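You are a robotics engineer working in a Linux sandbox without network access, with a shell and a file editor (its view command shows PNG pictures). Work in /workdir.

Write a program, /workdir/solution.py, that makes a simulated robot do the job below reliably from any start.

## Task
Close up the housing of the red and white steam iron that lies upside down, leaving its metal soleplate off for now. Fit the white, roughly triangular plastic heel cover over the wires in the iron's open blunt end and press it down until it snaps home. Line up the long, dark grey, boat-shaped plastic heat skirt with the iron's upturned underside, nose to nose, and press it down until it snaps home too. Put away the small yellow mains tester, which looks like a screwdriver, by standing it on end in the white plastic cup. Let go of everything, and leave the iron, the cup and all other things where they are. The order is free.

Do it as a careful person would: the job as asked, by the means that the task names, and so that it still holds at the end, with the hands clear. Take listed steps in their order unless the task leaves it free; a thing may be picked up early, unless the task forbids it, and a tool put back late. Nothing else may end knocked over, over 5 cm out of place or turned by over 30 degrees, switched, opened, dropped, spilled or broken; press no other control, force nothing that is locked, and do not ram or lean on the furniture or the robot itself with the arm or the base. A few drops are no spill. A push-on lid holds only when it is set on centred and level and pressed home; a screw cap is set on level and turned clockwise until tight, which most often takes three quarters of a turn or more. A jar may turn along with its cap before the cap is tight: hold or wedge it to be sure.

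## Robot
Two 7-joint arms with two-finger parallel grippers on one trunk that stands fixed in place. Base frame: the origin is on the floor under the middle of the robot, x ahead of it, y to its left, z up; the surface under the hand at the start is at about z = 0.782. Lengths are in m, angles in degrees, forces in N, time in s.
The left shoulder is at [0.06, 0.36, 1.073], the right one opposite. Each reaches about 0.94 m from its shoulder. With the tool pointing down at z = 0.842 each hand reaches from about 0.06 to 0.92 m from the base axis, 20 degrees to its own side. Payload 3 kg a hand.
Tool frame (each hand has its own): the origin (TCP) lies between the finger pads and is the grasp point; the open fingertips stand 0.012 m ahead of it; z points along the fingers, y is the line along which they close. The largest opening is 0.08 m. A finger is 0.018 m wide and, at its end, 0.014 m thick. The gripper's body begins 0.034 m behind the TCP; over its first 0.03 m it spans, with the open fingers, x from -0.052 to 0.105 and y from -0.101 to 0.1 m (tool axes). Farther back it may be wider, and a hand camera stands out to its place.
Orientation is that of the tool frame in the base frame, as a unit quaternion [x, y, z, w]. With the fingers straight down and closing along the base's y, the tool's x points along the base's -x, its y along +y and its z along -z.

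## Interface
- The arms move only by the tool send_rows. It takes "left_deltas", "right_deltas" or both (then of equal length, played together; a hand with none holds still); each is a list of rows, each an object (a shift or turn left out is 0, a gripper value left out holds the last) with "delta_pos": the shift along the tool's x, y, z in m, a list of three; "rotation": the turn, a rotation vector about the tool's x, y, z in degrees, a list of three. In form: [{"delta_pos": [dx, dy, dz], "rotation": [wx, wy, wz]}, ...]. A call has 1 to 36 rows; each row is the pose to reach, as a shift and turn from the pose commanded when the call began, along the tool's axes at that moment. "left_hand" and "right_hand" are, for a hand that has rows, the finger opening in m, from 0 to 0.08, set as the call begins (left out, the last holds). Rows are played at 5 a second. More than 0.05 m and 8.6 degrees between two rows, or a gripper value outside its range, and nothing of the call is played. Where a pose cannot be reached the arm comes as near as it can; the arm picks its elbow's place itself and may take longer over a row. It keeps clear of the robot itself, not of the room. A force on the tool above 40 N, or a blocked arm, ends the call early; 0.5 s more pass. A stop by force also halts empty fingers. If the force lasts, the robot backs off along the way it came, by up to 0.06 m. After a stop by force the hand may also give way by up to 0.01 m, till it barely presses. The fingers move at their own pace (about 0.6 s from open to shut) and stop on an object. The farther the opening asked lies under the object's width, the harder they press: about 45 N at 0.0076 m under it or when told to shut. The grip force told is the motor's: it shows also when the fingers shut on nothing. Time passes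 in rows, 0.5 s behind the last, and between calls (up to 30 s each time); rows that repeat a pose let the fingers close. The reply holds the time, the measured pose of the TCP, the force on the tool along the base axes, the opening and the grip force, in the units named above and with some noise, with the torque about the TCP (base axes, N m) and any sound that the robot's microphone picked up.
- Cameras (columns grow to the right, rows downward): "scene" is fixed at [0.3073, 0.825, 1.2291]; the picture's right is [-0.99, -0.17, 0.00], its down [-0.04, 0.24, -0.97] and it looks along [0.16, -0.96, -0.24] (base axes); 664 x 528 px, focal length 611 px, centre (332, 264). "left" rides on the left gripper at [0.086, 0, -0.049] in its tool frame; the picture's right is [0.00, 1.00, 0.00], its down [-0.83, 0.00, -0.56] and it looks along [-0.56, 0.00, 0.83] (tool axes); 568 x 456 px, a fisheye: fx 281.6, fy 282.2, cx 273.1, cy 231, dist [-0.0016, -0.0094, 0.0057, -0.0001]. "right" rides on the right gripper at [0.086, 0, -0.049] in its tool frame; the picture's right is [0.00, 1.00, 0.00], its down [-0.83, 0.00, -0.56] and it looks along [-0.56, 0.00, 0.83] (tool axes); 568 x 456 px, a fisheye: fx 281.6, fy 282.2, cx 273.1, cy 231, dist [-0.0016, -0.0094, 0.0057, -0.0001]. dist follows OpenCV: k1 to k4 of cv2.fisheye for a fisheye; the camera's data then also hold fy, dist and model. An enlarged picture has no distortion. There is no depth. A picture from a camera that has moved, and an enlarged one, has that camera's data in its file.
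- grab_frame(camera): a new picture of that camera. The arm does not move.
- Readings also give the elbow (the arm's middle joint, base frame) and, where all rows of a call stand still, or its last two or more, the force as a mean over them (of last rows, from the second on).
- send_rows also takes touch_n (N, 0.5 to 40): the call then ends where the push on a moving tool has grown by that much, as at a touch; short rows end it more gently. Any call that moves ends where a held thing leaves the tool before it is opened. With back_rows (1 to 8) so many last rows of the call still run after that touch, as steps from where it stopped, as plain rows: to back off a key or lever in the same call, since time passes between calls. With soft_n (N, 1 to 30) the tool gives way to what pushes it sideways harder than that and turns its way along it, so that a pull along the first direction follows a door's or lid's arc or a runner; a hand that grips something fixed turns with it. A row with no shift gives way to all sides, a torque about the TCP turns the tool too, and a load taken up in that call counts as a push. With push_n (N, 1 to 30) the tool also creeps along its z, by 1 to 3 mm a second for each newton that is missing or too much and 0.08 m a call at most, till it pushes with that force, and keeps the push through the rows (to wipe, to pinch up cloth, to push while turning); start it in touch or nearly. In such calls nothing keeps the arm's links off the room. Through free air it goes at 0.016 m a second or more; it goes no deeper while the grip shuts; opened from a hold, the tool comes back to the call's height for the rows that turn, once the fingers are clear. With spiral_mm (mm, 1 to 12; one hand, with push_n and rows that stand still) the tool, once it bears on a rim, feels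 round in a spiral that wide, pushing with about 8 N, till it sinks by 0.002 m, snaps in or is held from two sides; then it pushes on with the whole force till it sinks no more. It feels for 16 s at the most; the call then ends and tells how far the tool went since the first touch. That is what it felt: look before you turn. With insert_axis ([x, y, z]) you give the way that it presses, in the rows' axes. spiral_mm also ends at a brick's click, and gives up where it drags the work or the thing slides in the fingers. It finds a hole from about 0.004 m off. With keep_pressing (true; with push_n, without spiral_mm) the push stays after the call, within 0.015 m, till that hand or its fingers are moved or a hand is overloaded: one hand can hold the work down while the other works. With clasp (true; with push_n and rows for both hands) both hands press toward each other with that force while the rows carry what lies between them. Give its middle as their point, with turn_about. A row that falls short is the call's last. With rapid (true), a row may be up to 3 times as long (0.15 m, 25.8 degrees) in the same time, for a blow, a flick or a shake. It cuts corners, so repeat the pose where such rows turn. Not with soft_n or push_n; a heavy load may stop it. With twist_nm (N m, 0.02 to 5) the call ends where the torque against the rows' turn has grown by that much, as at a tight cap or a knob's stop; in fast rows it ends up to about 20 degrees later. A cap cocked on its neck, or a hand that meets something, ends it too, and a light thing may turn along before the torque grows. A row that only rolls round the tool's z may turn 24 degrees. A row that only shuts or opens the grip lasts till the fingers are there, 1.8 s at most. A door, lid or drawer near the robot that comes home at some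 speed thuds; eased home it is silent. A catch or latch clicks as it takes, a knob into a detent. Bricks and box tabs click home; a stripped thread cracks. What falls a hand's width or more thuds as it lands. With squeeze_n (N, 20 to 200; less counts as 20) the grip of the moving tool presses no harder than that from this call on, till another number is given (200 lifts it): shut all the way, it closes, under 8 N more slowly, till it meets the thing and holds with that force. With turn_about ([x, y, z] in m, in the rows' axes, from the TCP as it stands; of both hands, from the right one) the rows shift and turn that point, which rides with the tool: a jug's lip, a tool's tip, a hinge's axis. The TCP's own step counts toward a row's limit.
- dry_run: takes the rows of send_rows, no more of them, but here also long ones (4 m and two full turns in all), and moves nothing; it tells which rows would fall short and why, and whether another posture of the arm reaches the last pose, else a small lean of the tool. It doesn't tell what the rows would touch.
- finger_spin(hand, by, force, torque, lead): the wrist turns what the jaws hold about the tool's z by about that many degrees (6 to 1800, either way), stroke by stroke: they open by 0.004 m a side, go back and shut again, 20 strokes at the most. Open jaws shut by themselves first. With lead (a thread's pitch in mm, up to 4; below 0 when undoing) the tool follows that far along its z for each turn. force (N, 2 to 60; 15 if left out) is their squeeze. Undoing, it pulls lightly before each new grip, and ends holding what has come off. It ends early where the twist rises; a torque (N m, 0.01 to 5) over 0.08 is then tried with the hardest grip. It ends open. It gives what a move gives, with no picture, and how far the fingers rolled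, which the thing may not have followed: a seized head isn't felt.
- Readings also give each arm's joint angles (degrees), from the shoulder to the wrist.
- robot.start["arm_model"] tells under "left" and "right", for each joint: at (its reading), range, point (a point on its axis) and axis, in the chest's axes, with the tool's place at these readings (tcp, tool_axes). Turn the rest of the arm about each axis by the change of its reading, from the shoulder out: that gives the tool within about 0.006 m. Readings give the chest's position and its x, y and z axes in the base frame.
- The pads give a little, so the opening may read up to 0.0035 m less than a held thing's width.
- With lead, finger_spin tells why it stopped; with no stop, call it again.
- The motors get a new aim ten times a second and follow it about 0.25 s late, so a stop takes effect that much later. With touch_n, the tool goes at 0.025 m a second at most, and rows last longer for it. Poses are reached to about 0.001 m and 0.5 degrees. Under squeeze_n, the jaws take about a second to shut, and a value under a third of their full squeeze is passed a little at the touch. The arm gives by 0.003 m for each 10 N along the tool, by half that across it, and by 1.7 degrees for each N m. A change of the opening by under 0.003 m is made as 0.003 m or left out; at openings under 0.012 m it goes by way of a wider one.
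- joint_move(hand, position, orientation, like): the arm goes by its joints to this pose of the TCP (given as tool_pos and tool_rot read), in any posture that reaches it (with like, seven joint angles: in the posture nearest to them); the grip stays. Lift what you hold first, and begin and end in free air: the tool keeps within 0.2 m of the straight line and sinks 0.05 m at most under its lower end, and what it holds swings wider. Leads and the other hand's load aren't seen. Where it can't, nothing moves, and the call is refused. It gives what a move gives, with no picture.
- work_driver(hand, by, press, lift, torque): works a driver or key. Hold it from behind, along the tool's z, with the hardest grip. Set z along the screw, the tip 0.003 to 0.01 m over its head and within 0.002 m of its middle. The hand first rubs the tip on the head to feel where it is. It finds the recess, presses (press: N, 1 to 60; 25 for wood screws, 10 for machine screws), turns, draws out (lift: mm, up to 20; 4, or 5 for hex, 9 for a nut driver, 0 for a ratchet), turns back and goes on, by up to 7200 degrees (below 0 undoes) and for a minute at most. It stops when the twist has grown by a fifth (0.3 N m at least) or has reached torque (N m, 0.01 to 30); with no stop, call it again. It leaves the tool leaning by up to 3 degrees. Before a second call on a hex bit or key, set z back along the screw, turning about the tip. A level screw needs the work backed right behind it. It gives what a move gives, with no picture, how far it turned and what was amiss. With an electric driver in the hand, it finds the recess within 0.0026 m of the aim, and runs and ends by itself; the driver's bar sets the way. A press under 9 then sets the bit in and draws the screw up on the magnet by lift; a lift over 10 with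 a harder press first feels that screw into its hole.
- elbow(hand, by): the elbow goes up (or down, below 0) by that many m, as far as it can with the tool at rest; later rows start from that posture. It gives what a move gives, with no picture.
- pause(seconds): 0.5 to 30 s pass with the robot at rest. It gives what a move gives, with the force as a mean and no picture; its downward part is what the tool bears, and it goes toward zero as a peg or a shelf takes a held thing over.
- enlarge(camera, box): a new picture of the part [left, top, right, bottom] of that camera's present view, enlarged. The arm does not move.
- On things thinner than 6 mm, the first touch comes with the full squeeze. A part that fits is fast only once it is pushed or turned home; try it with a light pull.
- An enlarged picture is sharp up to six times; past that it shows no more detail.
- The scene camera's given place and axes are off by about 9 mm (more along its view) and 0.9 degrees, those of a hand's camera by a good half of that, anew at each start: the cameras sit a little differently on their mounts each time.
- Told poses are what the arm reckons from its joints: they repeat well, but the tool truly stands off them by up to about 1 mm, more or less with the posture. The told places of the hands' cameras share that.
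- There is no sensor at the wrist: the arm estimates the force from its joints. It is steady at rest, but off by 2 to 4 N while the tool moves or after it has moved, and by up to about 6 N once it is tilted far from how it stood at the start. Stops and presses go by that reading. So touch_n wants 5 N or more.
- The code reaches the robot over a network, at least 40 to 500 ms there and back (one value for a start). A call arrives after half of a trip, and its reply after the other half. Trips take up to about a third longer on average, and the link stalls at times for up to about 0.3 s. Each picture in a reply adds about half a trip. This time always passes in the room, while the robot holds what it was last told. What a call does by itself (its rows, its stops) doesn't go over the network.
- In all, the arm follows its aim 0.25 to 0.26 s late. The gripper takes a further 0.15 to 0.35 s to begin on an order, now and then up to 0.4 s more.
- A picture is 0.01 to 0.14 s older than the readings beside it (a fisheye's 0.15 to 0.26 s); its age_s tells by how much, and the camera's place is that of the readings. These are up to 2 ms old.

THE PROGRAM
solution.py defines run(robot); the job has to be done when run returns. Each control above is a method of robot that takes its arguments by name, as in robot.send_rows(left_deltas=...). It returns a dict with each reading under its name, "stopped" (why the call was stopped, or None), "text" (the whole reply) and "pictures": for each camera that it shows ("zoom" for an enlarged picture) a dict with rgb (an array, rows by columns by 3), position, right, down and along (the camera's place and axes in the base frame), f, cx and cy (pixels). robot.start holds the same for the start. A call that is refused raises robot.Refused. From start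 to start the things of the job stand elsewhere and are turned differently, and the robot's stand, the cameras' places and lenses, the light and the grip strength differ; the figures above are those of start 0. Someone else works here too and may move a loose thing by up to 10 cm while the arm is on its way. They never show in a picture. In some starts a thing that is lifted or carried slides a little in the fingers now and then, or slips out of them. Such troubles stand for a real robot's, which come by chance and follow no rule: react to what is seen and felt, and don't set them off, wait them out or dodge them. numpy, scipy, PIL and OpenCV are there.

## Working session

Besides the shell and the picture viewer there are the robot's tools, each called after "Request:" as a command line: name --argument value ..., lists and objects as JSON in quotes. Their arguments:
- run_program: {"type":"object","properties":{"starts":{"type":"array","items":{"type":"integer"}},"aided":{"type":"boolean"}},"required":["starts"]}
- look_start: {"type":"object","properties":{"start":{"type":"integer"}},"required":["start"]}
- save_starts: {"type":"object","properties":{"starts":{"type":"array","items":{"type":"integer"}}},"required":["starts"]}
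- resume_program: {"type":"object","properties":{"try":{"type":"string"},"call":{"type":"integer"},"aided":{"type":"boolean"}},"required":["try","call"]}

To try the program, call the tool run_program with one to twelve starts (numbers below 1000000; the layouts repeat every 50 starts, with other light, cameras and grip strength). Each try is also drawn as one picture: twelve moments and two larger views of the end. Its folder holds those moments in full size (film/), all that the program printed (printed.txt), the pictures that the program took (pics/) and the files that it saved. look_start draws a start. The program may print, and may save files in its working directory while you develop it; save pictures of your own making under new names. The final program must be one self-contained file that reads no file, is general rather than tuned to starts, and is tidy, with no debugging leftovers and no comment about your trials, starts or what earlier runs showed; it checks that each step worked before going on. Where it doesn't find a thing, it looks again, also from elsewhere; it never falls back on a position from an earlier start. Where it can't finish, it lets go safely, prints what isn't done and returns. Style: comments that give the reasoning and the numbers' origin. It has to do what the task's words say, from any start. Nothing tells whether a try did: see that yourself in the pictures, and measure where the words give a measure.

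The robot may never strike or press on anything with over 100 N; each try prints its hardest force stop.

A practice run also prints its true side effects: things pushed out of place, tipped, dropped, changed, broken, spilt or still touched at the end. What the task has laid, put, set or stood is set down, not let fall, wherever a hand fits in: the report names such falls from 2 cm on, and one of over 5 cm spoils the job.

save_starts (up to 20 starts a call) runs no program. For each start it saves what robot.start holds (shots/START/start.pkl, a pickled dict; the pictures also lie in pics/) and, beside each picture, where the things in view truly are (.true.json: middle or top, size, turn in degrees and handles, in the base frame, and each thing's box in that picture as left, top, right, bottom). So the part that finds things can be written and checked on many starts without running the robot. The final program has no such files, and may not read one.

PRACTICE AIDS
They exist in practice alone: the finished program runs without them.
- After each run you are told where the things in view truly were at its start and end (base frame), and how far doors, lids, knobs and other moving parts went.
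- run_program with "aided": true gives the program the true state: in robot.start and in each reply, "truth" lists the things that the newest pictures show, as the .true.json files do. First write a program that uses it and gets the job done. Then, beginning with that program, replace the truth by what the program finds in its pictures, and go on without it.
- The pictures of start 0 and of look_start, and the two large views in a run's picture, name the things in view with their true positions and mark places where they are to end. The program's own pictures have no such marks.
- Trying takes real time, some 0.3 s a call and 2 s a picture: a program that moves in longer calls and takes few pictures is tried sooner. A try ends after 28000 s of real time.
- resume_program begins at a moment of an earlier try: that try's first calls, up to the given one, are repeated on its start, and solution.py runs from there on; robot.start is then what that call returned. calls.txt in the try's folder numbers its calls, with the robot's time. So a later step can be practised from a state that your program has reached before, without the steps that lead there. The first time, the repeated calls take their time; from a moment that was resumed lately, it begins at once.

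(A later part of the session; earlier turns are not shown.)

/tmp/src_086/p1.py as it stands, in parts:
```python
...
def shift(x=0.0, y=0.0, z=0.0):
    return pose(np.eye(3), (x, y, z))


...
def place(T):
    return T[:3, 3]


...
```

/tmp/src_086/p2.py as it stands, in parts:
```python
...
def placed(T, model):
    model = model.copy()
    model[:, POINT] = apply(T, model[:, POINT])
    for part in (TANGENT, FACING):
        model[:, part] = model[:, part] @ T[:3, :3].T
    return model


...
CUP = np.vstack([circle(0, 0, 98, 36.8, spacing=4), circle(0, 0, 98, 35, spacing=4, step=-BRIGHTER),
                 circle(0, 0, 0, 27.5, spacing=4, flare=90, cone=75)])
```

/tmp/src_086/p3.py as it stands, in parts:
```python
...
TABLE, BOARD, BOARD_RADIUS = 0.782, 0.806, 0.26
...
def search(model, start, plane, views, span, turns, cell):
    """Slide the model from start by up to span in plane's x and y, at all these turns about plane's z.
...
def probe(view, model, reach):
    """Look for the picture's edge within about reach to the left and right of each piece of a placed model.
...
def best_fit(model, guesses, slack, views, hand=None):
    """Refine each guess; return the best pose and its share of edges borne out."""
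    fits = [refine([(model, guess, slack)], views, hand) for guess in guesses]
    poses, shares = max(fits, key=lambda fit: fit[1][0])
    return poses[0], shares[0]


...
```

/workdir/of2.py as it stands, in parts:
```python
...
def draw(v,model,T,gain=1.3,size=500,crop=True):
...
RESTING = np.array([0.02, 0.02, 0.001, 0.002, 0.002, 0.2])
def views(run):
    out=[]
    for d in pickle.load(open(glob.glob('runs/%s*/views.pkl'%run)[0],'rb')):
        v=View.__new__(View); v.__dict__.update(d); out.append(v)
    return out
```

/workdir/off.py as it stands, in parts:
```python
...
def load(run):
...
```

Request:
run_program --starts '[127,128,129,130,131,132,133,134,135,136,137,138]'

```text
start 127: the program ran to its end; ended at 335 s after 157 calls; force stops 0; side effects: none; picture: runs/087_start127/film.png
truly, at the start (base frame, m): steam iron housing middle [0.901, -0.066, 0.867], turned 66.0 degrees; yellow mains tester middle [0.486, -0.13, 0.788], turned -90.0 degrees; plastic cup middle [0.356, 0.009, 0.83], turned 180.0 degrees; black rag middle [0.676, -0.425, 0.799], its own corners [[0.662, -0.26, 0.785], [0.586, -0.575, 0.785], [0.706, -0.574, 0.785], [0.779, -0.282, 0.809]], 56% lying open; steel spring clip middle [0.793, -0.41, 0.808], turned -148.0 degrees; white fan capacitor middle [0.809, -0.455, 0.818], turned -36.0 degrees; pliers handle middle [0.822, -0.365, 0.812], turned to 0.0 degrees (shut 0.0, open 32.0); red pliers middle [0.837, -0.377, 0.813], turned 38.0 degrees; iron soleplate middle [0.713, -0.135, 0.815], turned 147.0 degrees; fan motor shaft middle [0.789, -0.644, 0.913], turned to -0.0 degrees (shut 0.0, open 360.0); fan canopy middle [0.877, -0.451, 0.841], turned -162.0 degrees; long red screwdriver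 middle [0.783, -0.239, 0.816], turned -87.0 degrees; large fibre router front antenna middle [0.814, 0.371, 0.838], turned to 4.4 degrees (shut 4.0, open 95.0); terminal block middle [0.902, -0.416, 0.811], turned -65.0 degrees; green screwdriver middle [0.851, -0.275, 0.821], turned -80.0 degrees; fan down rod middle [0.923, -0.344, 0.816], turned 130.0 degrees
truly, at the end (base frame, m): steam iron housing middle [0.903, -0.064, 0.867], turned 65.0 degrees; yellow mains tester middle [0.37, 0.019, 0.848], turned 60.0 degrees; plastic cup middle [0.356, 0.009, 0.83], turned 180.0 degrees; black rag middle [0.676, -0.425, 0.799], its own corners [[0.662, -0.26, 0.785], [0.586, -0.575, 0.785], [0.706, -0.574, 0.785], [0.779, -0.282, 0.809]], 56% lying open; fan motor shaft middle [0.789, -0.644, 0.913], turned to -0.0 degrees (shut 0.0, open 360.0); large fibre router front antenna middle [0.814, 0.371, 0.838], turned to 4.4 degrees (shut 4.0, open 95.0); white fan capacitor middle [0.809, -0.455, 0.818], turned -36.0 degrees; steel spring clip middle [0.793, -0.41, 0.808], turned -148.0 degrees; small screw middle [0.776, -0.327, 0.809], turned -140.0 degrees; pliers handle middle [0.822, -0.365, 0.812], turned to 0.0 degrees (shut 0.0, open 32.0); red pliers middle [0.837, -0.377, 0.813], turned 38.0 degrees; iron heel cover middle [0.835, -0.194, 0.869], turned 65.0 degrees; small screw middle [0.838, -0.464, 0.809], turned -170.0 degrees
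truly, parts that move: pliers handle turns from 0 (shut) to 32 (open) degrees: 0 at the start, 0 to 0 on the way, 0 at the end; fan motor shaft turns from 0 (shut) to 360 (open) degrees: -0 at the start, -0 to -0 on the way, -0 at the end; large fibre router front antenna turns from 4 (shut) to 95 (open) degrees: 4.4 at the start, 4.4 to 4.4 on the way, 4.4 at the end; bit case lid turns from 0 (shut) to 165 (open) degrees: -0 at the start, -0 to -0 on the way, -0 at the end; large fibre router back antenna turns from 18 (shut) to 95 (open) degrees: 17.7 at the start, 17.7 to 17.7 on the way, 17.7 at the end; skirt's neutral contact slides from 0 (shut) to 2 (open) mm: -0 at the start, -0 to -0 on the way, -0 at the end; skirt's live contact slides from 0 (shut) to 2 (open) mm: -0 at the start, -0 to -0 on the way, -0 at the end; brass terminal screw turns from 0 (shut) to 1080 (open) degrees: 360 at the start, 360 to 360 on the way, 360 at the end
Setback: the mains tester slipped out of the right hand.
The mains tester is in place.
The heat skirt is in place.
The heel cover is in place.

start 128: the program ran to its end; ended at 281 s after 137 calls; force stops 0; side effects: none; picture: runs/087_start128/film.png
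truly, at the start (base frame, m): steam iron housing middle [0.901, -0.116, 0.867], turned 66.0 degrees; yellow mains tester middle [0.486, -0.18, 0.788], turned -90.0 degrees; plastic cup middle [0.315, -0.065, 0.83], turned -86.0 degrees; iron soleplate middle [0.713, -0.185, 0.815], turned 147.0 degrees; iron heel cover middle [0.541, 0.049, 0.789], turned -56.0 degrees; black rag middle [0.676, -0.475, 0.799], its own corners [[0.662, -0.31, 0.785], [0.586, -0.625, 0.785], [0.706, -0.624, 0.785], [0.779, -0.332, 0.809]], 56% lying open
truly, at the end (base frame, m): steam iron housing middle [0.902, -0.115, 0.867], turned 66.0 degrees; yellow mains tester middle [0.328, -0.053, 0.848], turned 59.0 degrees; plastic cup middle [0.315, -0.065, 0.83], turned -86.0 degrees; black rag middle [0.676, -0.475, 0.799], its own corners [[0.662, -0.31, 0.785], [0.586, -0.625, 0.785], [0.706, -0.624, 0.785], [0.779, -0.332, 0.809]], 56% lying open; large fibre router front antenna middle [0.814, 0.321, 0.838], turned to 4.4 degrees (shut 4.0, open 95.0); steel spring clip middle [0.793, -0.46, 0.808], turned -148.0 degrees; iron heel cover middle [0.836, -0.246, 0.869], turned 66.0 degrees; white fan capacitor middle [0.809, -0.505, 0.818], turned -36.0 degrees; steel terminal screw middle [0.767, -0.243, 0.823], turned to 0.0 degrees (shut 0.0, open 1080.0); pliers handle middle [0.822, -0.415, 0.812], turned to 0.0 degrees (shut 0.0, open 32.0); fan motor shaft middle [0.789, -0.694, 0.913], turned to -0.0 degrees (shut 0.0, open 360.0); red pliers middle [0.837, -0.427, 0.813], turned 38.0 degrees; iron soleplate middle [0.713, -0.185, 0.815], turned 147.0 degrees; skirt's neutral contact middle [0.849, -0.169, 0.933], slid to -0.0 (shut 0.0, open 0.002)
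truly, parts that move: pliers handle turns from 0 (shut) to 32 (open) degrees: 0 at the start, 0 to 0 on the way, 0 at the end; fan motor shaft turns from 0 (shut) to 360 (open) degrees: -0 at the start, -0 to -0 on the way, -0 at the end; bit case lid turns from 0 (shut) to 165 (open) degrees: -0 at the start, -0 to -0 on the way, -0 at the end; large fibre router front antenna turns from 4 (shut) to 95 (open) degrees: 4.4 at the start, 4.4 to 4.4 on the way, 4.4 at the end; large fibre router back antenna turns from 18 (shut) to 95 (open) degrees: 17.7 at the start, 17.7 to 17.7 on the way, 17.7 at the end; skirt's neutral contact slides from 0 (shut) to 2 (open) mm: -0 at the start, -0 to -0 on the way, -0 at the end; skirt's live contact slides from 0 (shut) to 2 (open) mm: -0 at the start, -0 to -0 on the way, -0 at the end; brass terminal screw turns from 0 (shut) to 1080 (open) degrees: 360 at the start, 360 to 360 on the way, 360 at the end
The mains tester is in place.
The heat skirt is in place.
The heel cover is in place.

start 129: the program ran to its end; ended at 294 s after 137 calls; force stops 0; side effects: none; picture: runs/087_start129/film.png
truly, at the start (base frame, m): steam iron housing middle [0.901, -0.016, 0.867], turned 66.0 degrees; yellow mains tester middle [0.486, -0.08, 0.788], turned -90.0 degrees; plastic cup middle [0.381, 0.068, 0.83], turned -31.0 degrees; steel terminal screw middle [0.767, -0.143, 0.823], turned to 0.0 degrees (shut 0.0, open 1080.0); iron soleplate middle [0.713, -0.085, 0.815], turned 147.0 degrees; brass terminal screw middle [0.789, -0.11, 0.823], turned to 360.0 degrees (shut 0.0, open 1080.0); small screw middle [0.776, -0.277, 0.809], turned -140.0 degrees; iron heat skirt middle [0.882, 0.016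, 0.941], turned 57.0 degrees; black rag middle [0.676, -0.375, 0.799], its own corners [[0.662, -0.21, 0.785], [0.586, -0.525, 0.785], [0.706, -0.524, 0.785], [0.779, -0.232, 0.809]], 56% lying open; iron heel cover middle [0.541, 0.149, 0.789], turned -56.0 degrees; long red screwdriver middle [0.783, -0.189, 0.816], turned -87.0 degrees; pliers handle middle [0.822, -0.315, 0.812], turned to 0.0 degrees (shut 0.0, open 32.0); steel spring clip middle [0.793, -0.36, 0.808], turned -148.0 degrees; red steam seal middle [0.733, 0.112, 0.809], turned -90.0 degrees; red pliers middle [0.837, -0.327, 0.813], turned 38.0 degrees; bit case lid middle [0.779, 0.15, 0.819], turned to -0.0 degrees (shut 0.0, open 165.0)
truly, at the end (base frame, m): steam iron housing middle [0.902, -0.015, 0.867], turned 66.0 degrees; yellow mains tester middle [0.394, 0.078, 0.848], turned 60.0 degrees; plastic cup middle [0.381, 0.068, 0.83], turned -31.0 degrees; black rag middle [0.676, -0.375, 0.799], its own corners [[0.662, -0.21, 0.785], [0.586, -0.525, 0.785], [0.706, -0.524, 0.785], [0.779, -0.232, 0.809]], 56% lying open; fan motor shaft middle [0.789, -0.594, 0.913], turned to -0.0 degrees (shut 0.0, open 360.0); large fibre router front antenna middle [0.814, 0.421, 0.838], turned to 4.4 degrees (shut 4.0, open 95.0); white fan capacitor middle [0.809, -0.405, 0.818], turned -36.0 degrees; steel spring clip middle [0.793, -0.36, 0.808], turned -148.0 degrees; small screw middle [0.776, -0.277, 0.809], turned -140.0 degrees; ceiling fan motor middle [0.789, -0.594, 0.823], turned -90.0 degrees; pliers handle middle [0.822, -0.315, 0.812], turned to 0.0 degrees (shut 0.0, open 32.0); small screw middle [0.838, -0.414, 0.809], turned -170.0 degrees
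truly, parts that move: steel terminal screw turns from 0 (shut) to 1080 (open) degrees: 0 at the start, 0 to 0 on the way, 0 at the end; brass terminal screw turns from 0 (shut) to 1080 (open) degrees: 360 at the start, 360 to 360 on the way, 360 at the end; pliers handle turns from 0 (shut) to 32 (open) degrees: 0 at the start, 0 to 0 on the way, 0 at the end; bit case lid turns from 0 (shut) to 165 (open) degrees: -0 at the start, -0 to -0 on the way, -0 at the end; fan motor shaft turns from 0 (shut) to 360 (open) degrees: -0 at the start, -0 to -0 on the way, -0 at the end; skirt's neutral contact slides from 0 (shut) to 2 (open) mm: -0 at the start, -0 to -0 on the way, -0 at the end; skirt's live contact slides from 0 (shut) to 2 (open) mm: -0 at the start, -0 to -0 on the way, -0 at the end; large fibre router front antenna turns from 4 (shut) to 95 (open) degrees: 4.4 at the start, 4.4 to 4.4 on the way, 4.4 at the end
The mains tester is in place.
The heat skirt is in place.
The heel cover is in place.

start 130: the program ran to its end; ended at 274 s after 137 calls; force stops 0; side effects: none; picture: runs/087_start130/film.png
truly, at the start (base frame, m): steam iron housing middle [0.901, -0.066, 0.867], turned 66.0 degrees; yellow mains tester middle [0.486, -0.13, 0.788], turned -90.0 degrees; plastic cup middle [0.378, -0.046, 0.83], turned 0.0 degrees; bit case lid middle [0.779, 0.1, 0.819], turned to -0.0 degrees (shut 0.0, open 165.0); screwdriver bit case middle [0.776, 0.108, 0.81], turned -63.0 degrees; red steam seal middle [0.733, 0.062, 0.809], turned -90.0 degrees; iron heat skirt middle [0.882, -0.034, 0.941], turned 57.0 degrees; large fibre router front antenna middle [0.814, 0.371, 0.838], turned to 4.4 degrees (shut 4.0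, open 95.0); iron heel cover middle [0.541, 0.099, 0.789], turned -56.0 degrees; large fibre router middle [0.885, 0.296, 0.831], turned -40.0 degrees; large fibre router back antenna middle [0.974, 0.13, 0.87], turned to 17.7 degrees (shut 18.0, open 95.0); power adapter box middle [0.88, 0.302, 0.797], turned -40.0 degrees
truly, at the end (base frame, m): steam iron housing middle [0.902, -0.065, 0.867], turned 66.0 degrees; yellow mains tester middle [0.391, -0.037, 0.848], turned 60.0 degrees; plastic cup middle [0.377, -0.046, 0.83], turned 0.0 degrees; black rag middle [0.676, -0.425, 0.799], its own corners [[0.662, -0.26, 0.785], [0.586, -0.575, 0.785], [0.706, -0.574, 0.785], [0.779, -0.282, 0.809]], 56% lying open; fan motor shaft middle [0.789, -0.644, 0.913], turned to -0.0 degrees (shut 0.0, open 360.0); large fibre router front antenna middle [0.814, 0.371, 0.838], turned to 4.4 degrees (shut 4.0, open 95.0); white fan capacitor middle [0.809, -0.454, 0.818], turned -36.0 degrees; steel spring clip middle [0.793, -0.41, 0.808], turned -148.0 degrees; small screw middle [0.776, -0.327, 0.809], turned -140.0 degrees; pliers handle middle [0.822, -0.364, 0.812], turned to 0.0 degrees (shut 0.0, open 32.0); red pliers middle [0.837, -0.376, 0.813], turned 38.0 degrees; iron heel cover middle [0.835, -0.196, 0.869], turned 66.0 degrees
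truly, parts that move: bit case lid turns from 0 (shut) to 165 (open) degrees: -0 at the start, -0 to -0 on the way, -0 at the end; large fibre router front antenna turns from 4 (shut) to 95 (open) degrees: 4.4 at the start, 4.4 to 4.4 on the way, 4.4 at the end; large fibre router back antenna turns from 18 (shut) to 95 (open) degrees: 17.7 at the start, 17.7 to 17.7 on the way, 17.7 at the end; fan motor shaft turns from 0 (shut) to 360 (open) degrees: -0 at the start, -0 to -0 on the way, -0 at the end; pliers handle turns from 0 (shut) to 32 (open) degrees: 0 at the start, 0 to 0 on the way, 0 at the end; skirt's neutral contact slides from 0 (shut) to 2 (open) mm: -0 at the start, -0 to -0 on the way, -0 at the end; skirt's live contact slides from 0 (shut) to 2 (open) mm: -0 at the start, -0 to -0 on the way, -0 at the end; brass terminal screw turns from 0 (shut) to 1080 (open) degrees: 360 at the start, 360 to 360 on the way, 360 at the end
The mains tester is in place.
The heat skirt is in place.
The heel cover is in place.

start 131: the program ran to its end; ended at 276 s after 135 calls; force stops 0; side effects: none; picture: runs/087_start131/film.png
truly, at the start (base frame, m): steam iron housing middle [0.901, -0.066, 0.867], turned 66.0 degrees; yellow mains tester middle [0.486, -0.13, 0.788], turned -90.0 degrees; plastic cup middle [0.305, -0.09, 0.83], turned -162.0 degrees; iron heel cover middle [0.541, 0.099, 0.789], turned -56.0 degrees; black rag middle [0.676, -0.425, 0.799], its own corners [[0.662, -0.26, 0.785], [0.586, -0.575, 0.785], [0.706, -0.574, 0.785], [0.779, -0.282, 0.809]], 56% lying open; red steam seal middle [0.733, 0.062, 0.809], turned -90.0 degrees; bit case lid middle [0.779, 0.1, 0.819], turned to -0.0 degrees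 (shut 0.0, open 165.0); large fibre router front antenna middle [0.814, 0.371, 0.838], turned to 4.4 degrees (shut 4.0, open 95.0); screwdriver bit case middle [0.776, 0.108, 0.81], turned -63.0 degrees; iron soleplate middle [0.713, -0.135, 0.815], turned 147.0 degrees; steel spring clip middle [0.793, -0.41, 0.808], turned -148.0 degrees; pliers handle middle [0.822, -0.364, 0.812], turned to 0.0 degrees (shut 0.0, open 32.0); large fibre router middle [0.885, 0.296, 0.831], turned -40.0 degrees; white fan capacitor middle [0.809, -0.454, 0.818], turned -36.0 degrees
truly, at the end (base frame, m): steam iron housing middle [0.903, -0.065, 0.867], turned 66.0 degrees; yellow mains tester middle [0.319, -0.081, 0.848], turned 60.0 degrees; plastic cup middle [0.305, -0.09, 0.83], turned -162.0 degrees; black rag middle [0.676, -0.425, 0.799], its own corners [[0.662, -0.26, 0.785], [0.586, -0.575, 0.785], [0.706, -0.574, 0.785], [0.779, -0.282, 0.809]], 56% lying open; fan motor shaft middle [0.789, -0.644, 0.913], turned to -0.0 degrees (shut 0.0, open 360.0); large fibre router front antenna middle [0.814, 0.371, 0.838], turned to 4.4 degrees (shut 4.0, open 95.0); white fan capacitor middle [0.809, -0.454, 0.818], turned -36.0 degrees; steel spring clip middle [0.793, -0.41, 0.808], turned -148.0 degrees; small screw middle [0.776, -0.327, 0.809], turned -140.0 degrees; pliers handle middle [0.822, -0.364, 0.812], turned to 0.0 degrees (shut 0.0, open 32.0); red pliers middle [0.837, -0.376, 0.813], turned 38.0 degrees; iron heel cover middle [0.836, -0.195, 0.869], turned 66.0 degrees; small screw middle [0.838, -0.464, 0.809], turned -170.0 degrees
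truly, parts that move: bit case lid turns from 0 (shut) to 165 (open) degrees: -0 at the start, -0 to -0 on the way, -0 at the end; large fibre router front antenna turns from 4 (shut) to 95 (open) degrees: 4.4 at the start, 4.4 to 4.4 on the way, 4.4 at the end; pliers handle turns from 0 (shut) to 32 (open) degrees: 0 at the start, 0 to 0 on the way, 0 at the end; fan motor shaft turns from 0 (shut) to 360 (open) degrees: -0 at the start, -0 to -0 on the way, -0 at the end; large fibre router back antenna turns from 18 (shut) to 95 (open) degrees: 17.7 at the start, 17.7 to 17.7 on the way, 17.7 at the end; skirt's neutral contact slides from 0 (shut) to 2 (open) mm: -0 at the start, -0 to -0 on the way, -0 at the end; skirt's live contact slides from 0 (shut) to 2 (open) mm: -0 at the start, -0 to -0 on the way, -0 at the end; brass terminal screw turns from 0 (shut) to 1080 (open) degrees: 360 at the start, 360 to 360 on the way, 360 at the end
The mains tester is in place.
The heat skirt is in place.
The heel cover is in place.

start 132: the program ran to its end; ended at 341 s after 158 calls; force stops 0; side effects: none; picture: runs/087_start132/film.png
truly, at the start (base frame, m): steam iron housing middle [0.901, -0.016, 0.867], turned 66.0 degrees; yellow mains tester middle [0.486, -0.08, 0.788], turned -90.0 degrees; plastic cup middle [0.347, 0.025, 0.83], turned 160.0 degrees; iron heel cover middle [0.541, 0.149, 0.789], turned -56.0 degrees; red steam seal middle [0.733, 0.112, 0.809], turned -90.0 degrees; bit case lid middle [0.779, 0.15, 0.819], turned to -0.0 degrees (shut 0.0, open 165.0); iron soleplate middle [0.713, -0.085, 0.815], turned 147.0 degrees; screwdriver bit case middle [0.776, 0.158, 0.81], turned -63.0 degrees; iron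 heat skirt middle [0.882, 0.016, 0.941], turned 57.0 degrees; black rag middle [0.676, -0.375, 0.799], its own corners [[0.662, -0.21, 0.785], [0.586, -0.525, 0.785], [0.706, -0.524, 0.785], [0.779, -0.232, 0.809]], 56% lying open
truly, at the end (base frame, m): steam iron housing middle [0.904, -0.016, 0.867], turned 65.0 degrees; yellow mains tester middle [0.359, 0.038, 0.848], turned 60.0 degrees; plastic cup middle [0.347, 0.025, 0.83], turned 160.0 degrees; black rag middle [0.676, -0.375, 0.799], its own corners [[0.662, -0.21, 0.785], [0.586, -0.525, 0.785], [0.706, -0.524, 0.785], [0.779, -0.232, 0.809]], 56% lying open; fan motor shaft middle [0.789, -0.594, 0.913], turned to -0.0 degrees (shut 0.0, open 360.0); large fibre router front antenna middle [0.814, 0.421, 0.838], turned to 4.4 degrees (shut 4.0, open 95.0); white fan capacitor middle [0.809, -0.405, 0.818], turned -36.0 degrees; steel spring clip middle [0.793, -0.36, 0.808], turned -148.0 degrees; small screw middle [0.776, -0.277, 0.809], turned -140.0 degrees; ceiling fan motor middle [0.789, -0.594, 0.823], turned -90.0 degrees; pliers handle middle [0.822, -0.315, 0.812], turned to 0.0 degrees (shut 0.0, open 32.0); small screw middle [0.838, -0.414, 0.809], turned -170.0 degrees
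truly, parts that move: bit case lid turns from 0 (shut) to 165 (open) degrees: -0 at the start, -0 to -0 on the way, -0 at the end; fan motor shaft turns from 0 (shut) to 360 (open) degrees: -0 at the start, -0 to -0 on the way, -0 at the end; pliers handle turns from 0 (shut) to 32 (open) degrees: 0 at the start, 0 to 0 on the way, 0 at the end; skirt's neutral contact slides from 0 (shut) to 2 (open) mm: -0 at the start, -0 to -0 on the way, -0 at the end; skirt's live contact slides from 0 (shut) to 2 (open) mm: -0 at the start, -0 to -0 on the way, -0 at the end; brass terminal screw turns from 0 (shut) to 1080 (open) degrees: 360 at the start, 360 to 360 on the way, 360 at the end; steel terminal screw turns from 0 (shut) to 1080 (open) degrees: 0 at the start, 0 to 0 on the way, 0 at the end; large fibre router front antenna turns from 4 (shut) to 95 (open) degrees: 4.4 at the start, 4.4 to 4.4 on the way, 4.4 at the end
Setback: the mains tester slipped out of the right hand.
The mains tester is in place.
The heat skirt is in place.
The heel cover is in place.

start 133: the program ran to its end; ended at 321 s after 156 calls; force stops 0; side effects: none; picture: runs/087_start133/film.png
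truly, at the start (base frame, m): steam iron housing middle [0.901, -0.116, 0.867], turned 66.0 degrees; yellow mains tester middle [0.486, -0.18, 0.788], turned -90.0 degrees; plastic cup middle [0.369, -0.029, 0.83], turned -101.0 degrees; iron heel cover middle [0.541, 0.049, 0.789], turned -56.0 degrees; black rag middle [0.676, -0.475, 0.799], its own corners [[0.662, -0.31, 0.785], [0.586, -0.625, 0.785], [0.706, -0.624, 0.785], [0.779, -0.332, 0.809]], 56% lying open; red steam seal middle [0.733, 0.012, 0.809], turned -90.0 degrees; bit case lid middle [0.779, 0.05, 0.819], turned to -0.0 degrees (shut 0.0, open 165.0); iron soleplate middle [0.713, -0.185, 0.815], turned 147.0 degrees; screwdriver bit case middle [0.776, 0.058, 0.81], turned -63.0 degrees
truly, at the end (base frame, m): steam iron housing middle [0.902, -0.115, 0.867], turned 65.0 degrees; yellow mains tester middle [0.383, -0.022, 0.847], turned 61.0 degrees; plastic cup middle [0.369, -0.029, 0.83], turned -101.0 degrees; black rag middle [0.676, -0.475, 0.799], its own corners [[0.662, -0.31, 0.785], [0.586, -0.625, 0.785], [0.706, -0.624, 0.785], [0.779, -0.332, 0.809]], 56% lying open; large fibre router front antenna middle [0.814, 0.321, 0.838], turned to 4.4 degrees (shut 4.0, open 95.0); steel spring clip middle [0.793, -0.46, 0.808], turned -148.0 degrees; iron heel cover middle [0.835, -0.246, 0.869], turned 65.0 degrees; white fan capacitor middle [0.809, -0.505, 0.818], turned -36.0 degrees; steel terminal screw middle [0.767, -0.243, 0.823], turned to 0.0 degrees (shut 0.0, open 1080.0); pliers handle middle [0.822, -0.415, 0.812], turned to 0.0 degrees (shut 0.0, open 32.0); fan motor shaft middle [0.789, -0.694, 0.913], turned to -0.0 degrees (shut 0.0, open 360.0); red pliers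 middle [0.837, -0.427, 0.813], turned 38.0 degrees; iron soleplate middle [0.713, -0.185, 0.815], turned 147.0 degrees; skirt's neutral contact middle [0.849, -0.169, 0.933], slid to -0.0 (shut 0.0, open 0.002)
truly, parts that move: bit case lid turns from 0 (shut) to 165 (open) degrees: -0 at the start, -0 to -0 on the way, -0 at the end; pliers handle turns from 0 (shut) to 32 (open) degrees: 0 at the start, 0 to 0 on the way, 0 at the end; fan motor shaft turns from 0 (shut) to 360 (open) degrees: -0 at the start, -0 to -0 on the way, -0 at the end; large fibre router front antenna turns from 4 (shut) to 95 (open) degrees: 4.4 at the start, 4.4 to 4.4 on the way, 4.4 at the end; large fibre router back antenna turns from 18 (shut) to 95 (open) degrees: 17.7 at the start, 17.7 to 17.7 on the way, 17.7 at the end; skirt's neutral contact slides from 0 (shut) to 2 (open) mm: -0 at the start, -0 to -0 on the way, -0 at the end; skirt's live contact slides from 0 (shut) to 2 (open) mm: -0 at the start, -0 to -0 on the way, -0 at the end; brass terminal screw turns from 0 (shut) to 1080 (open) degrees: 360 at the start, 360 to 360 on the way, 360 at the end
The mains tester is in place.
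The heat skirt is in place.
Setback: the heel cover slipped out of the left hand.
The heel cover is in place.

start 134: the program ran to its end; ended at 314 s after 157 calls; force stops 0; side effects: none; picture: runs/087_start134/film.png
truly, at the start (base frame, m): steam iron housing middle [0.901, -0.066, 0.867], turned 66.0 degrees; yellow mains tester middle [0.486, -0.13, 0.788], turned -90.0 degrees; plastic cup middle [0.385, -0.043, 0.83], turned -169.0 degrees; large fibre router front antenna middle [0.814, 0.371, 0.838], turned to 4.4 degrees (shut 4.0, open 95.0); iron heel cover middle [0.541, 0.099, 0.789], turned -56.0 degrees; bit case lid middle [0.779, 0.1, 0.819], turned to -0.0 degrees (shut 0.0, open 165.0); screwdriver bit case middle [0.776, 0.108, 0.81], turned -63.0 degrees; red steam seal middle [0.733, 0.062, 0.809], turned -90.0 degrees; large fibre router middle [0.885, 0.296, 0.831], turned -40.0 degrees; iron soleplate middle [0.713, -0.135, 0.815], turned 147.0 degrees; power adapter box middle [0.88, 0.302, 0.797], turned -40.0 degrees; iron heat skirt middle [0.882, -0.034, 0.941], turned 57.0 degrees; black rag middle [0.676, -0.425, 0.799], its own corners [[0.662, -0.26, 0.785], [0.586, -0.575, 0.785], [0.706, -0.574, 0.785], [0.779, -0.282, 0.809]], 56% lying open; skirt screw middle [0.902, 0.141, 0.81], turned 165.0 degrees
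truly, at the end (base frame, m): steam iron housing middle [0.902, -0.065, 0.867], turned 66.0 degrees; yellow mains tester middle [0.399, -0.031, 0.848], turned 60.0 degrees; plastic cup middle [0.385, -0.043, 0.83], turned -168.0 degrees; black rag middle [0.676, -0.425, 0.799], its own corners [[0.662, -0.26, 0.785], [0.586, -0.575, 0.785], [0.706, -0.574, 0.785], [0.779, -0.282, 0.809]], 56% lying open; fan motor shaft middle [0.789, -0.644, 0.913], turned to -0.0 degrees (shut 0.0, open 360.0); large fibre router front antenna middle [0.814, 0.371, 0.838], turned to 4.4 degrees (shut 4.0, open 95.0); white fan capacitor middle [0.809, -0.454, 0.818], turned -36.0 degrees; steel spring clip middle [0.793, -0.41, 0.808], turned -148.0 degrees; small screw middle [0.776, -0.327, 0.809], turned -140.0 degrees; pliers handle middle [0.822, -0.364, 0.812], turned to 0.0 degrees (shut 0.0, open 32.0); red pliers middle [0.837, -0.376, 0.813], turned 38.0 degrees; iron heel cover middle [0.836, -0.196, 0.869], turned 66.0 degrees; small screw middle [0.838, -0.464, 0.809], turned -170.0 degrees
truly, parts that move: large fibre router front antenna turns from 4 (shut) to 95 (open) degrees: 4.4 at the start, 4.4 to 4.4 on the way, 4.4 at the end; bit case lid turns from 0 (shut) to 165 (open) degrees: -0 at the start, -0 to -0 on the way, -0 at the end; fan motor shaft turns from 0 (shut) to 360 (open) degrees: -0 at the start, -0 to -0 on the way, -0 at the end; pliers handle turns from 0 (shut) to 32 (open) degrees: 0 at the start, 0 to 0 on the way, 0 at the end; large fibre router back antenna turns from 18 (shut) to 95 (open) degrees: 17.7 at the start, 17.7 to 17.7 on the way, 17.7 at the end; skirt's neutral contact slides from 0 (shut) to 2 (open) mm: -0 at the start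, -0 to -0 on the way, -0 at the end; skirt's live contact slides from 0 (shut) to 2 (open) mm: -0 at the start, -0 to -0 on the way, -0 at the end; brass terminal screw turns from 0 (shut) to 1080 (open) degrees: 360 at the start, 360 to 360 on the way, 360 at the end
The mains tester is in place.
The heat skirt is in place.
The heel cover is in place.

start 135: the program ran to its end; ended at 353 s after 173 calls; force stops 0; side effects: none; picture: runs/087_start135/film.png
truly, at the start (base frame, m): steam iron housing middle [0.951, -0.066, 0.867], turned 66.0 degrees; yellow mains tester middle [0.536, -0.13, 0.788], turned -90.0 degrees; plastic cup middle [0.423, -0.014, 0.83], turned -42.0 degrees; iron heel cover middle [0.591, 0.099, 0.789], turned -56.0 degrees; black rag middle [0.726, -0.425, 0.799], its own corners [[0.712, -0.26, 0.785], [0.636, -0.575, 0.785], [0.756, -0.574, 0.785], [0.829, -0.282, 0.809]], 56% lying open; red steam seal middle [0.783, 0.062, 0.809], turned -90.0 degrees; steel spring clip middle [0.843, -0.41, 0.808], turned -148.0 degrees; iron soleplate middle [0.763, -0.135, 0.815], turned 147.0 degrees; bit case lid middle [0.829, 0.1, 0.819], turned to -0.0 degrees (shut 0.0, open 165.0)
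truly, at the end (base frame, m): steam iron housing middle [0.953, -0.066, 0.867], turned 66.0 degrees; yellow mains tester middle [0.437, -0.004, 0.848], turned 60.0 degrees; plastic cup middle [0.423, -0.014, 0.83], turned -42.0 degrees; black rag middle [0.726, -0.425, 0.799], its own corners [[0.712, -0.26, 0.785], [0.636, -0.575, 0.785], [0.756, -0.574, 0.785], [0.829, -0.282, 0.809]], 56% lying open; fan motor shaft middle [0.839, -0.644, 0.913], turned to -0.0 degrees (shut 0.0, open 360.0); large fibre router front antenna middle [0.864, 0.371, 0.838], turned to 4.4 degrees (shut 4.0, open 95.0); small screw middle [0.826, -0.327, 0.809], turned -140.0 degrees
truly, parts that move: bit case lid turns from 0 (shut) to 165 (open) degrees: -0 at the start, -0 to -0 on the way, -0 at the end; fan motor shaft turns from 0 (shut) to 360 (open) degrees: -0 at the start, -0 to -0 on the way, -0 at the end; skirt's neutral contact slides from 0 (shut) to 2 (open) mm: -0 at the start, -0 to -0 on the way, -0 at the end; skirt's live contact slides from 0 (shut) to 2 (open) mm: -0 at the start, -0 to -0 on the way, -0 at the end; brass terminal screw turns from 0 (shut) to 1080 (open) degrees: 360 at the start, 360 to 360 on the way, 360 at the end; steel terminal screw turns from 0 (shut) to 1080 (open) degrees: 0 at the start, 0 to 0 on the way, 0 at the end; large fibre router front antenna turns from 4 (shut) to 95 (open) degrees: 4.4 at the start, 4.4 to 4.4 on the way, 4.4 at the end; large fibre router back antenna turns from 18 (shut) to 95 (open) degrees: 17.7 at the start, 17.7 to 17.7 on the way, 17.7 at the end
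Setback: the mains tester slipped out of the right hand.
The mains tester is in place.
The heat skirt is in place.
Setback: the heel cover slipped out of the left hand.
The heel cover is in place.

start 136: the program ran to its end; ended at 305 s after 139 calls; force stops 0; side effects: none; picture: runs/087_start136/film.png
truly, at the start (base frame, m): steam iron housing middle [0.951, -0.066, 0.867], turned 66.0 degrees; yellow mains tester middle [0.536, -0.13, 0.788], turned -90.0 degrees; plastic cup middle [0.428, 0.008, 0.83], turned -173.0 degrees; black rag middle [0.726, -0.425, 0.799], its own corners [[0.712, -0.26, 0.785], [0.636, -0.575, 0.785], [0.756, -0.574, 0.785], [0.829, -0.282, 0.809]], 56% lying open; iron heel cover middle [0.591, 0.099, 0.789], turned -56.0 degrees; iron soleplate middle [0.763, -0.135, 0.815], turned 147.0 degrees; steel spring clip middle [0.843, -0.41, 0.808], turned -148.0 degrees; pliers handle middle [0.872, -0.365, 0.812], turned to 0.0 degrees (shut 0.0, open 32.0); white fan capacitor middle [0.859, -0.455, 0.818], turned -36.0 degrees
truly, at the end (base frame, m): steam iron housing middle [0.952, -0.065, 0.867], turned 66.0 degrees; yellow mains tester middle [0.441, 0.02, 0.848], turned 60.0 degrees; plastic cup middle [0.428, 0.008, 0.83], turned -173.0 degrees; black rag middle [0.726, -0.425, 0.799], its own corners [[0.712, -0.26, 0.785], [0.636, -0.575, 0.785], [0.756, -0.574, 0.785], [0.829, -0.282, 0.809]], 56% lying open; fan motor shaft middle [0.839, -0.644, 0.913], turned to -0.0 degrees (shut 0.0, open 360.0); large fibre router front antenna middle [0.864, 0.371, 0.838], turned to 4.4 degrees (shut 4.0, open 95.0); small screw middle [0.826, -0.327, 0.809], turned -140.0 degrees
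truly, parts that move: pliers handle turns from 0 (shut) to 32 (open) degrees: 0 at the start, 0 to 0 on the way, 0 at the end; fan motor shaft turns from 0 (shut) to 360 (open) degrees: -0 at the start, -0 to -0 on the way, -0 at the end; bit case lid turns from 0 (shut) to 165 (open) degrees: -0 at the start, -0 to -0 on the way, -0 at the end; skirt's neutral contact slides from 0 (shut) to 2 (open) mm: -0 at the start, -0 to -0 on the way, -0 at the end; skirt's live contact slides from 0 (shut) to 2 (open) mm: -0 at the start, -0 to -0 on the way, -0 at the end; brass terminal screw turns from 0 (shut) to 1080 (open) degrees: 360 at the start, 360 to 360 on the way, 360 at the end; steel terminal screw turns from 0 (shut) to 1080 (open) degrees: 0 at the start, 0 to 0 on the way, 0 at the end; large fibre router front antenna turns from 4 (shut) to 95 (open) degrees: 4.4 at the start, 4.4 to 4.4 on the way, 4.4 at the end
The mains tester is in place.
The heat skirt is in place.
The heel cover is in place.

start 137: the program ran to its end; ended at 310 s after 138 calls; force stops 0; side effects: none; picture: runs/087_start137/film.png
truly, at the start (base frame, m): steam iron housing middle [0.951, -0.116, 0.867], turned 66.0 degrees; yellow mains tester middle [0.536, -0.18, 0.788], turned -90.0 degrees; plastic cup middle [0.334, -0.148, 0.83], turned 115.0 degrees; iron heel cover middle [0.591, 0.049, 0.789], turned -56.0 degrees; red steam seal middle [0.783, 0.012, 0.809], turned -90.0 degrees; bit case lid middle [0.829, 0.05, 0.819], turned to -0.0 degrees (shut 0.0, open 165.0); screwdriver bit case middle [0.826, 0.058, 0.81], turned -63.0 degrees; iron soleplate middle [0.763, -0.185, 0.815], turned 147.0 degrees; black rag middle [0.726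, -0.475, 0.799], its own corners [[0.712, -0.31, 0.785], [0.636, -0.625, 0.785], [0.756, -0.624, 0.785], [0.829, -0.332, 0.809]], 56% lying open
truly, at the end (base frame, m): steam iron housing middle [0.952, -0.115, 0.867], turned 66.0 degrees; yellow mains tester middle [0.347, -0.138, 0.848], turned 61.0 degrees; plastic cup middle [0.334, -0.148, 0.83], turned 115.0 degrees; black rag middle [0.726, -0.475, 0.799], its own corners [[0.712, -0.31, 0.785], [0.636, -0.625, 0.785], [0.756, -0.624, 0.785], [0.829, -0.332, 0.809]], 56% lying open; small screw middle [0.826, -0.377, 0.809], turned -140.0 degrees
truly, parts that move: bit case lid turns from 0 (shut) to 165 (open) degrees: -0 at the start, -0 to -0 on the way, -0 at the end; large fibre router front antenna turns from 4 (shut) to 95 (open) degrees: 4.4 at the start, 4.4 to 4.4 on the way, 4.4 at the end; large fibre router back antenna turns from 18 (shut) to 95 (open) degrees: 17.7 at the start, 17.7 to 17.7 on the way, 17.7 at the end; skirt's neutral contact slides from 0 (shut) to 2 (open) mm: -0 at the start, -0 to -0 on the way, -0 at the end; skirt's live contact slides from 0 (shut) to 2 (open) mm: -0 at the start, -0 to -0 on the way, -0 at the end; brass terminal screw turns from 0 (shut) to 1080 (open) degrees: 360 at the start, 360 to 360 on the way, 360 at the end; steel terminal screw turns from 0 (shut) to 1080 (open) degrees: 0 at the start, 0 to 0 on the way, 0 at the end; large fibre router power button slides from 0 (shut) to 2 (open) mm: -0 at the start, -0 to -0 on the way, -0 at the end
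The mains tester is in place.
The heat skirt is in place.
The heel cover is in place.

start 138: the program ran to its end; ended at 356 s after 138 calls; force stops 0; side effects: none; picture: runs/087_start138/film.png
truly, at the start (base frame, m): steam iron housing middle [0.901, -0.116, 0.867], turned 66.0 degrees; yellow mains tester middle [0.486, -0.18, 0.788], turned -90.0 degrees; plastic cup middle [0.331, -0.159, 0.83], turned 121.0 degrees; large fibre router front antenna middle [0.814, 0.321, 0.838], turned to 4.4 degrees (shut 4.0, open 95.0); bit case lid middle [0.779, 0.05, 0.819], turned to -0.0 degrees (shut 0.0, open 165.0); large fibre router middle [0.885, 0.246, 0.831], turned -40.0 degrees; screwdriver bit case middle [0.776, 0.058, 0.81], turned -63.0 degrees; red steam seal middle [0.733, 0.012, 0.809], turned -90.0 degrees; iron heel cover middle [0.541, 0.049, 0.789], turned -56.0 degrees; power adapter box middle [0.88, 0.252, 0.797], turned -40.0 degrees; large fibre router back antenna middle [0.974, 0.08, 0.87], turned to 17.7 degrees (shut 18.0, open 95.0); iron heat skirt middle [0.882, -0.084, 0.941], turned 57.0 degrees; black rag middle [0.676, -0.475, 0.799], its own corners [[0.662, -0.31, 0.785], [0.586, -0.625, 0.785], [0.706, -0.624, 0.785], [0.779, -0.332, 0.809]], 56% lying open; skirt's neutral contact middle [0.816, -0.149, 0.933], slid to -0.0 (shut 0.0, open 0.002); iron soleplate middle [0.713, -0.185, 0.815], turned 147.0 degrees; steel terminal screw middle [0.767, -0.243, 0.823], turned to 0.0 degrees (shut 0.0, open 1080.0)
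truly, at the end (base frame, m): steam iron housing middle [0.902, -0.114, 0.867], turned 65.0 degrees; yellow mains tester middle [0.344, -0.149, 0.848], turned 59.0 degrees; plastic cup middle [0.331, -0.159, 0.83], turned 121.0 degrees; black rag middle [0.676, -0.475, 0.799], its own corners [[0.662, -0.31, 0.785], [0.586, -0.625, 0.785], [0.706, -0.624, 0.785], [0.779, -0.332, 0.809]], 56% lying open; large fibre router front antenna middle [0.814, 0.321, 0.838], turned to 4.4 degrees (shut 4.0, open 95.0); steel spring clip middle [0.793, -0.46, 0.808], turned -148.0 degrees; iron heel cover middle [0.835, -0.245, 0.869], turned 65.0 degrees; white fan capacitor middle [0.809, -0.504, 0.818], turned -36.0 degrees; steel terminal screw middle [0.767, -0.243, 0.823], turned to 0.0 degrees (shut 0.0, open 1080.0); pliers handle middle [0.822, -0.414, 0.812], turned to 0.0 degrees (shut 0.0, open 32.0); fan motor shaft middle [0.789, -0.694, 0.913], turned to -0.0 degrees (shut 0.0, open 360.0); red pliers middle [0.837, -0.426, 0.813], turned 38.0 degrees; iron soleplate middle [0.713, -0.185, 0.815], turned 147.0 degrees; skirt's neutral contact middle [0.848, -0.168, 0.933], slid to -0.0 (shut 0.0, open 0.002)
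truly, parts that move: large fibre router front antenna turns from 4 (shut) to 95 (open) degrees: 4.4 at the start, 4.4 to 4.4 on the way, 4.4 at the end; bit case lid turns from 0 (shut) to 165 (open) degrees: -0 at the start, -0 to -0 on the way, -0 at the end; large fibre router back antenna turns from 18 (shut) to 95 (open) degrees: 17.7 at the start, 17.7 to 17.7 on the way, 17.7 at the end; skirt's neutral contact slides from 0 (shut) to 2 (open) mm: -0 at the start, -0 to -0 on the way, -0 at the end; steel terminal screw turns from 0 (shut) to 1080 (open) degrees: 0 at the start, 0 to 0 on the way, 0 at the end; pliers handle turns from 0 (shut) to 32 (open) degrees: 0 at the start, 0 to 0 on the way, 0 at the end; fan motor shaft turns from 0 (shut) to 360 (open) degrees: -0 at the start, -0 to -0 on the way, -0 at the end; skirt's live contact slides from 0 (shut) to 2 (open) mm: -0 at the start, -0 to -0 on the way, -0 at the end
The mains tester is in place.
The heat skirt is in place.
The heel cover is in place.
```

```bash
cd /workdir; cat > sm.py <<'EOF'
import glob,re,sys,collections,numpy as np
d=collections.defaultdict(list)
for r in sorted(glob.glob('runs/%s*'%sys.argv[1])):
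    ev=[]; J={}
    for l in open(r+'/joints.txt'):
        m=re.match(r'(\d+) (\w+) \[.*?\] \[(.*?)\] \[(.*?)\]',l)
        J[int(m[1])]=float(m[4].split(',')[2])
    for l in open(r+'/trace.txt'):
        n=int(l.split()[0])
        m=re.match(r'\s*\d+\s+[\d.]+ (track|spot|see_in_hand|spot_fallen) (.*?)\[.*\[([\d., ]+)\]\s*$',l)
        if m: d[m[1]+' '+m[2].strip()].append(max(float(x) for x in m[3].split(',')))
        if 'heard' in l: ev.append('%s@%d(%.0fN)'%(re.search(r'heard: (\w+)',l)[1],n,max(J.get(k,0) for k in (n-1,n))))
        if 'SETBACK' in l: ev.append('S@%d:'%n+l.split('SETBACK the ')[-1].strip()[:22])
        if 'press_home False' in l: ev.append('nosnap')
        if 'spot' in l and 'True' in l and n>27 and 'tester' in l: ev.append('respot')
    print(r[5:],*ev)
for k,v in d.items(): print(k,len(v),np.round(np.percentile(v,[0,50]),2),end='; ')
EOF
python sm.py 087
```

```text
087_start127 S@35:mains tester slipped o respot snap@102(23N) snap@150(18N)
087_start128 snap@82(20N) snap@130(21N)
087_start129 snap@82(24N) snap@130(18N)
087_start130 snap@82(20N) snap@130(17N)
087_start131 snap@81(17N) snap@128(17N)
087_start132 S@35:mains tester slipped o respot snap@103(20N) snap@151(16N)
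087_start133 snap@82(18N) S@104:heel cover slipped out snap@149(18N)
087_start134 respot snap@101(19N) snap@150(17N)
087_start135 S@35:mains tester slipped o respot snap@102(21N) S@124:heel cover slipped out snap@166(16N)
087_start136 snap@83(23N) snap@132(19N)
087_start137 snap@83(18N) snap@131(17N)
087_start138 snap@84(24N) snap@131(18N)
spot iron True 12 [0.52 0.7 ]; spot cup True 14 [0.38 0.44]; spot mains tester True 16 [0.46 0.54]; track mains tester 33 [0.63 0.77]; track cup 25 [0.57 0.69]; see_in_hand right mains tester 12 [0.68 0.76]; spot heat skirt True 12 [0.59 0.61]; track heat skirt 24 [0.63 0.66]; track iron 60 [0.68 0.79]; see_in_hand right heat skirt 24 [0.57 0.65]; spot heel cover True 12 [0.58 0.68]; track heel cover 28 [0.85 0.94]; see_in_hand left heel cover 12 [0.72 0.88]; see_in_hand right heel cover 12 [0.69 0.72]; spot_fallen True 2 [0.77 0.8 ]; 
```

```bash
cd /workdir; grep -h -E "spot cup" runs/08[67]*/trace.txt | cut -c1-120; grep -l -E "^ *[3-9][0-9] .*spot cup" runs/08[67]*/trace.txt
```

```text
 26  53.2 spot cup True [328.9 -90.1 782.2   0.1   1. ] [0.39, 0.23, 0.23, 0.26, 0.14, 0.23]
 26  41.2 spot cup True [316.1  13.  782.6  -0.2   1. ] [0.47]
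 26  50.4 spot cup True [376.6 -45.8 781.4   0.    1. ] [0.53]
 26  42.9 spot cup True [327.  -75.  781.   -0.2   1. ] [0.41, 0.23, 0.22, 0.23, 0.1, 0.23]
 26  46.1 spot cup True [326.8 -12.5 782.3   0.2   1. ] [0.44]
 26  50.7 spot cup True [409.2 -19.1 781.2   0.7   1. ] [0.45]
 26  52.5 spot cup True [388.9 -53.6 781.7   0.2   1. ] [0.42, 0.22, 0.23, 0.34, 0.16, 0.23]
 26  43.9 spot cup True [380.7  78.5 781.8  -0.3   1. ] [0.39, 0.22, 0.21, 0.24, 0.13, 0.18]
 38  90.3 spot cup True [380.7  75.2 781.8   0.3   1. ] [0.72, 0.48, 0.49, 0.49]
 26  53.7 spot cup True [ 293.  -112.5  782.3    0.     1. ] [0.41, 0.24, 0.24, 0.23, 0.15, 0.26]
 26  44.4 spot cup True [299.6 -46.3 783.   -0.2   1. ] [0.4, 0.23, 0.19, 0.18, 0.13, 0.16]
 26  46.1 spot cup True [356.2   9.3 781.7   0.1   1. ] [0.47]
 26  42.4 spot cup True [314.5 -64.5 782.2   0.8   1. ] [0.41, 0.23, 0.21, 0.27, 0.13, 0.19]
 26  45.4 spot cup True [382.7  67.6 781.7   0.    1. ] [0.43, 0.25, 0.21, 0.21, 0.15, 0.2]
 26  42.3 spot cup True [379.6 -45.9 781.4  -0.1   1. ] [0.48]
 38  89.4 spot cup True [378.5 -48.1 781.9  -0.2   1. ] [0.64, 0.55, 0.49, 0.54]
 26  42.2 spot cup True [305.7 -89.9 782.1   0.    1. ] [0.41, 0.25, 0.18, 0.25, 0.14, 0.19]
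 26  46.7 spot cup True [347.7  25.4 781.8   0.3   1. ] [0.43]
 26  42.7 spot cup True [369.4 -30.  781.2   0.3   1. ] [0.48]
 26  43.5 spot cup True [385.3 -43.5 781.7  -0.    1. ] [0.38, 0.23, 0.25, 0.23, 0.14, 0.24]
 26  42.4 spot cup True [423.7 -13.6 781.6  -0.3   1. ] [0.49]
 26  47.6 spot cup True [428.3   7.7 781.5  -0.8   1. ] [0.44]
 38  96.6 spot cup True [428.4   8.1 782.6   0.1   1. ] [0.74, 0.48, 0.5, 0.5]
 26  47.3 spot cup True [ 333.8 -146.9  782.5   -0.1    1. ] [0.38, 0.24, 0.38, 0.29, 0.12, 0.18]
 26  56.5 spot cup True [ 331.2 -158.5  781.7    0.4    1. ] [0.44]
runs/086_start123/trace.txt
runs/087_start130/trace.txt
runs/087_start136/trace.txt
```

```bash
cd /workdir; cat > /tmp/t15.py <<'EOF'
exec(open('of2.py').read())
import pickle
np.set_printoptions(suppress=True,precision=1,linewidth=200)
ims=[]
for r in ('087_start137','086_start121'):
    V=views(r)[:12]; st=pickle.load(open('runs/%s/state.pkl'%r,'rb')); H=st[max(st)]['things']['cup']['home']
    for (x,y) in ((0.44,-0.36),(0.86,-0.36)):
        s=shift(x,y,TABLE); g=search(CUP,s,s,V,0.22,[0],0.004); T,sh=best_fit(CUP,g,RESTING,V); print(r,place(T)*1000,round(sh,2),[int(probe(v,placed(T,CUP),.001) is not None and len(probe(v,placed(T,CUP),.001)[0])) for v in V])
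        if sh>.33:
            k=[v for v in V if probe(v,placed(T,CUP),.001) is not None][:4]
            for v in k:
                im=np.zeros((300,300,3),np.uint8); d=draw(v,CUP,T,size=300); im[:d.shape[0],:d.shape[1]]=d; ims.append(im)
    print([int(probe(v,placed(H,CUP),.001) is not None and len(probe(v,placed(H,CUP),.001)[0])) for v in V])
    if r[-1]=='7':
      for v in [v for v in V if probe(v,placed(H,CUP),.001) is not None][:8]:
        im=np.zeros((300,300,3),np.uint8); d=draw(v,CUP,H,size=300,gain=0.7); im[:d.shape[0],:d.shape[1]]=d; ims.append(im)
while len(ims)%4: ims.append(ims[0]*0)
cv2.imwrite('/tmp/o.png',np.vstack([np.hstack(ims[i:i+4]) for i in range(0,len(ims),4)])[...,::-1])
EOF
python /tmp/t15.py
```

```text
087_start137 [ 333.8 -146.9  782.5] 0.38 [124, 0, 5, 119, 127, 0, 111, 0, 127, 111, 127, 127]
087_start137 [ 922.2 -479.2  782.2] 0.29 [68, 17, 0, 18, 92, 127, 28, 17, 17, 0, 0, 126]
[124, 0, 5, 119, 127, 0, 111, 0, 127, 111, 127, 127]
086_start121 [ 623.9 -271.8  782.1] 0.23 [126, 16, 76, 72, 127, 15, 125, 126, 127, 111, 122, 124]
086_start121 [ 929.4 -468.5  782.1] 0.34 [62, 17, 0, 17, 69, 127, 16, 17, 17, 0, 0, 127]
[116, 0, 124, 127, 126, 0, 111, 0, 125, 126, 126, 61]
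```

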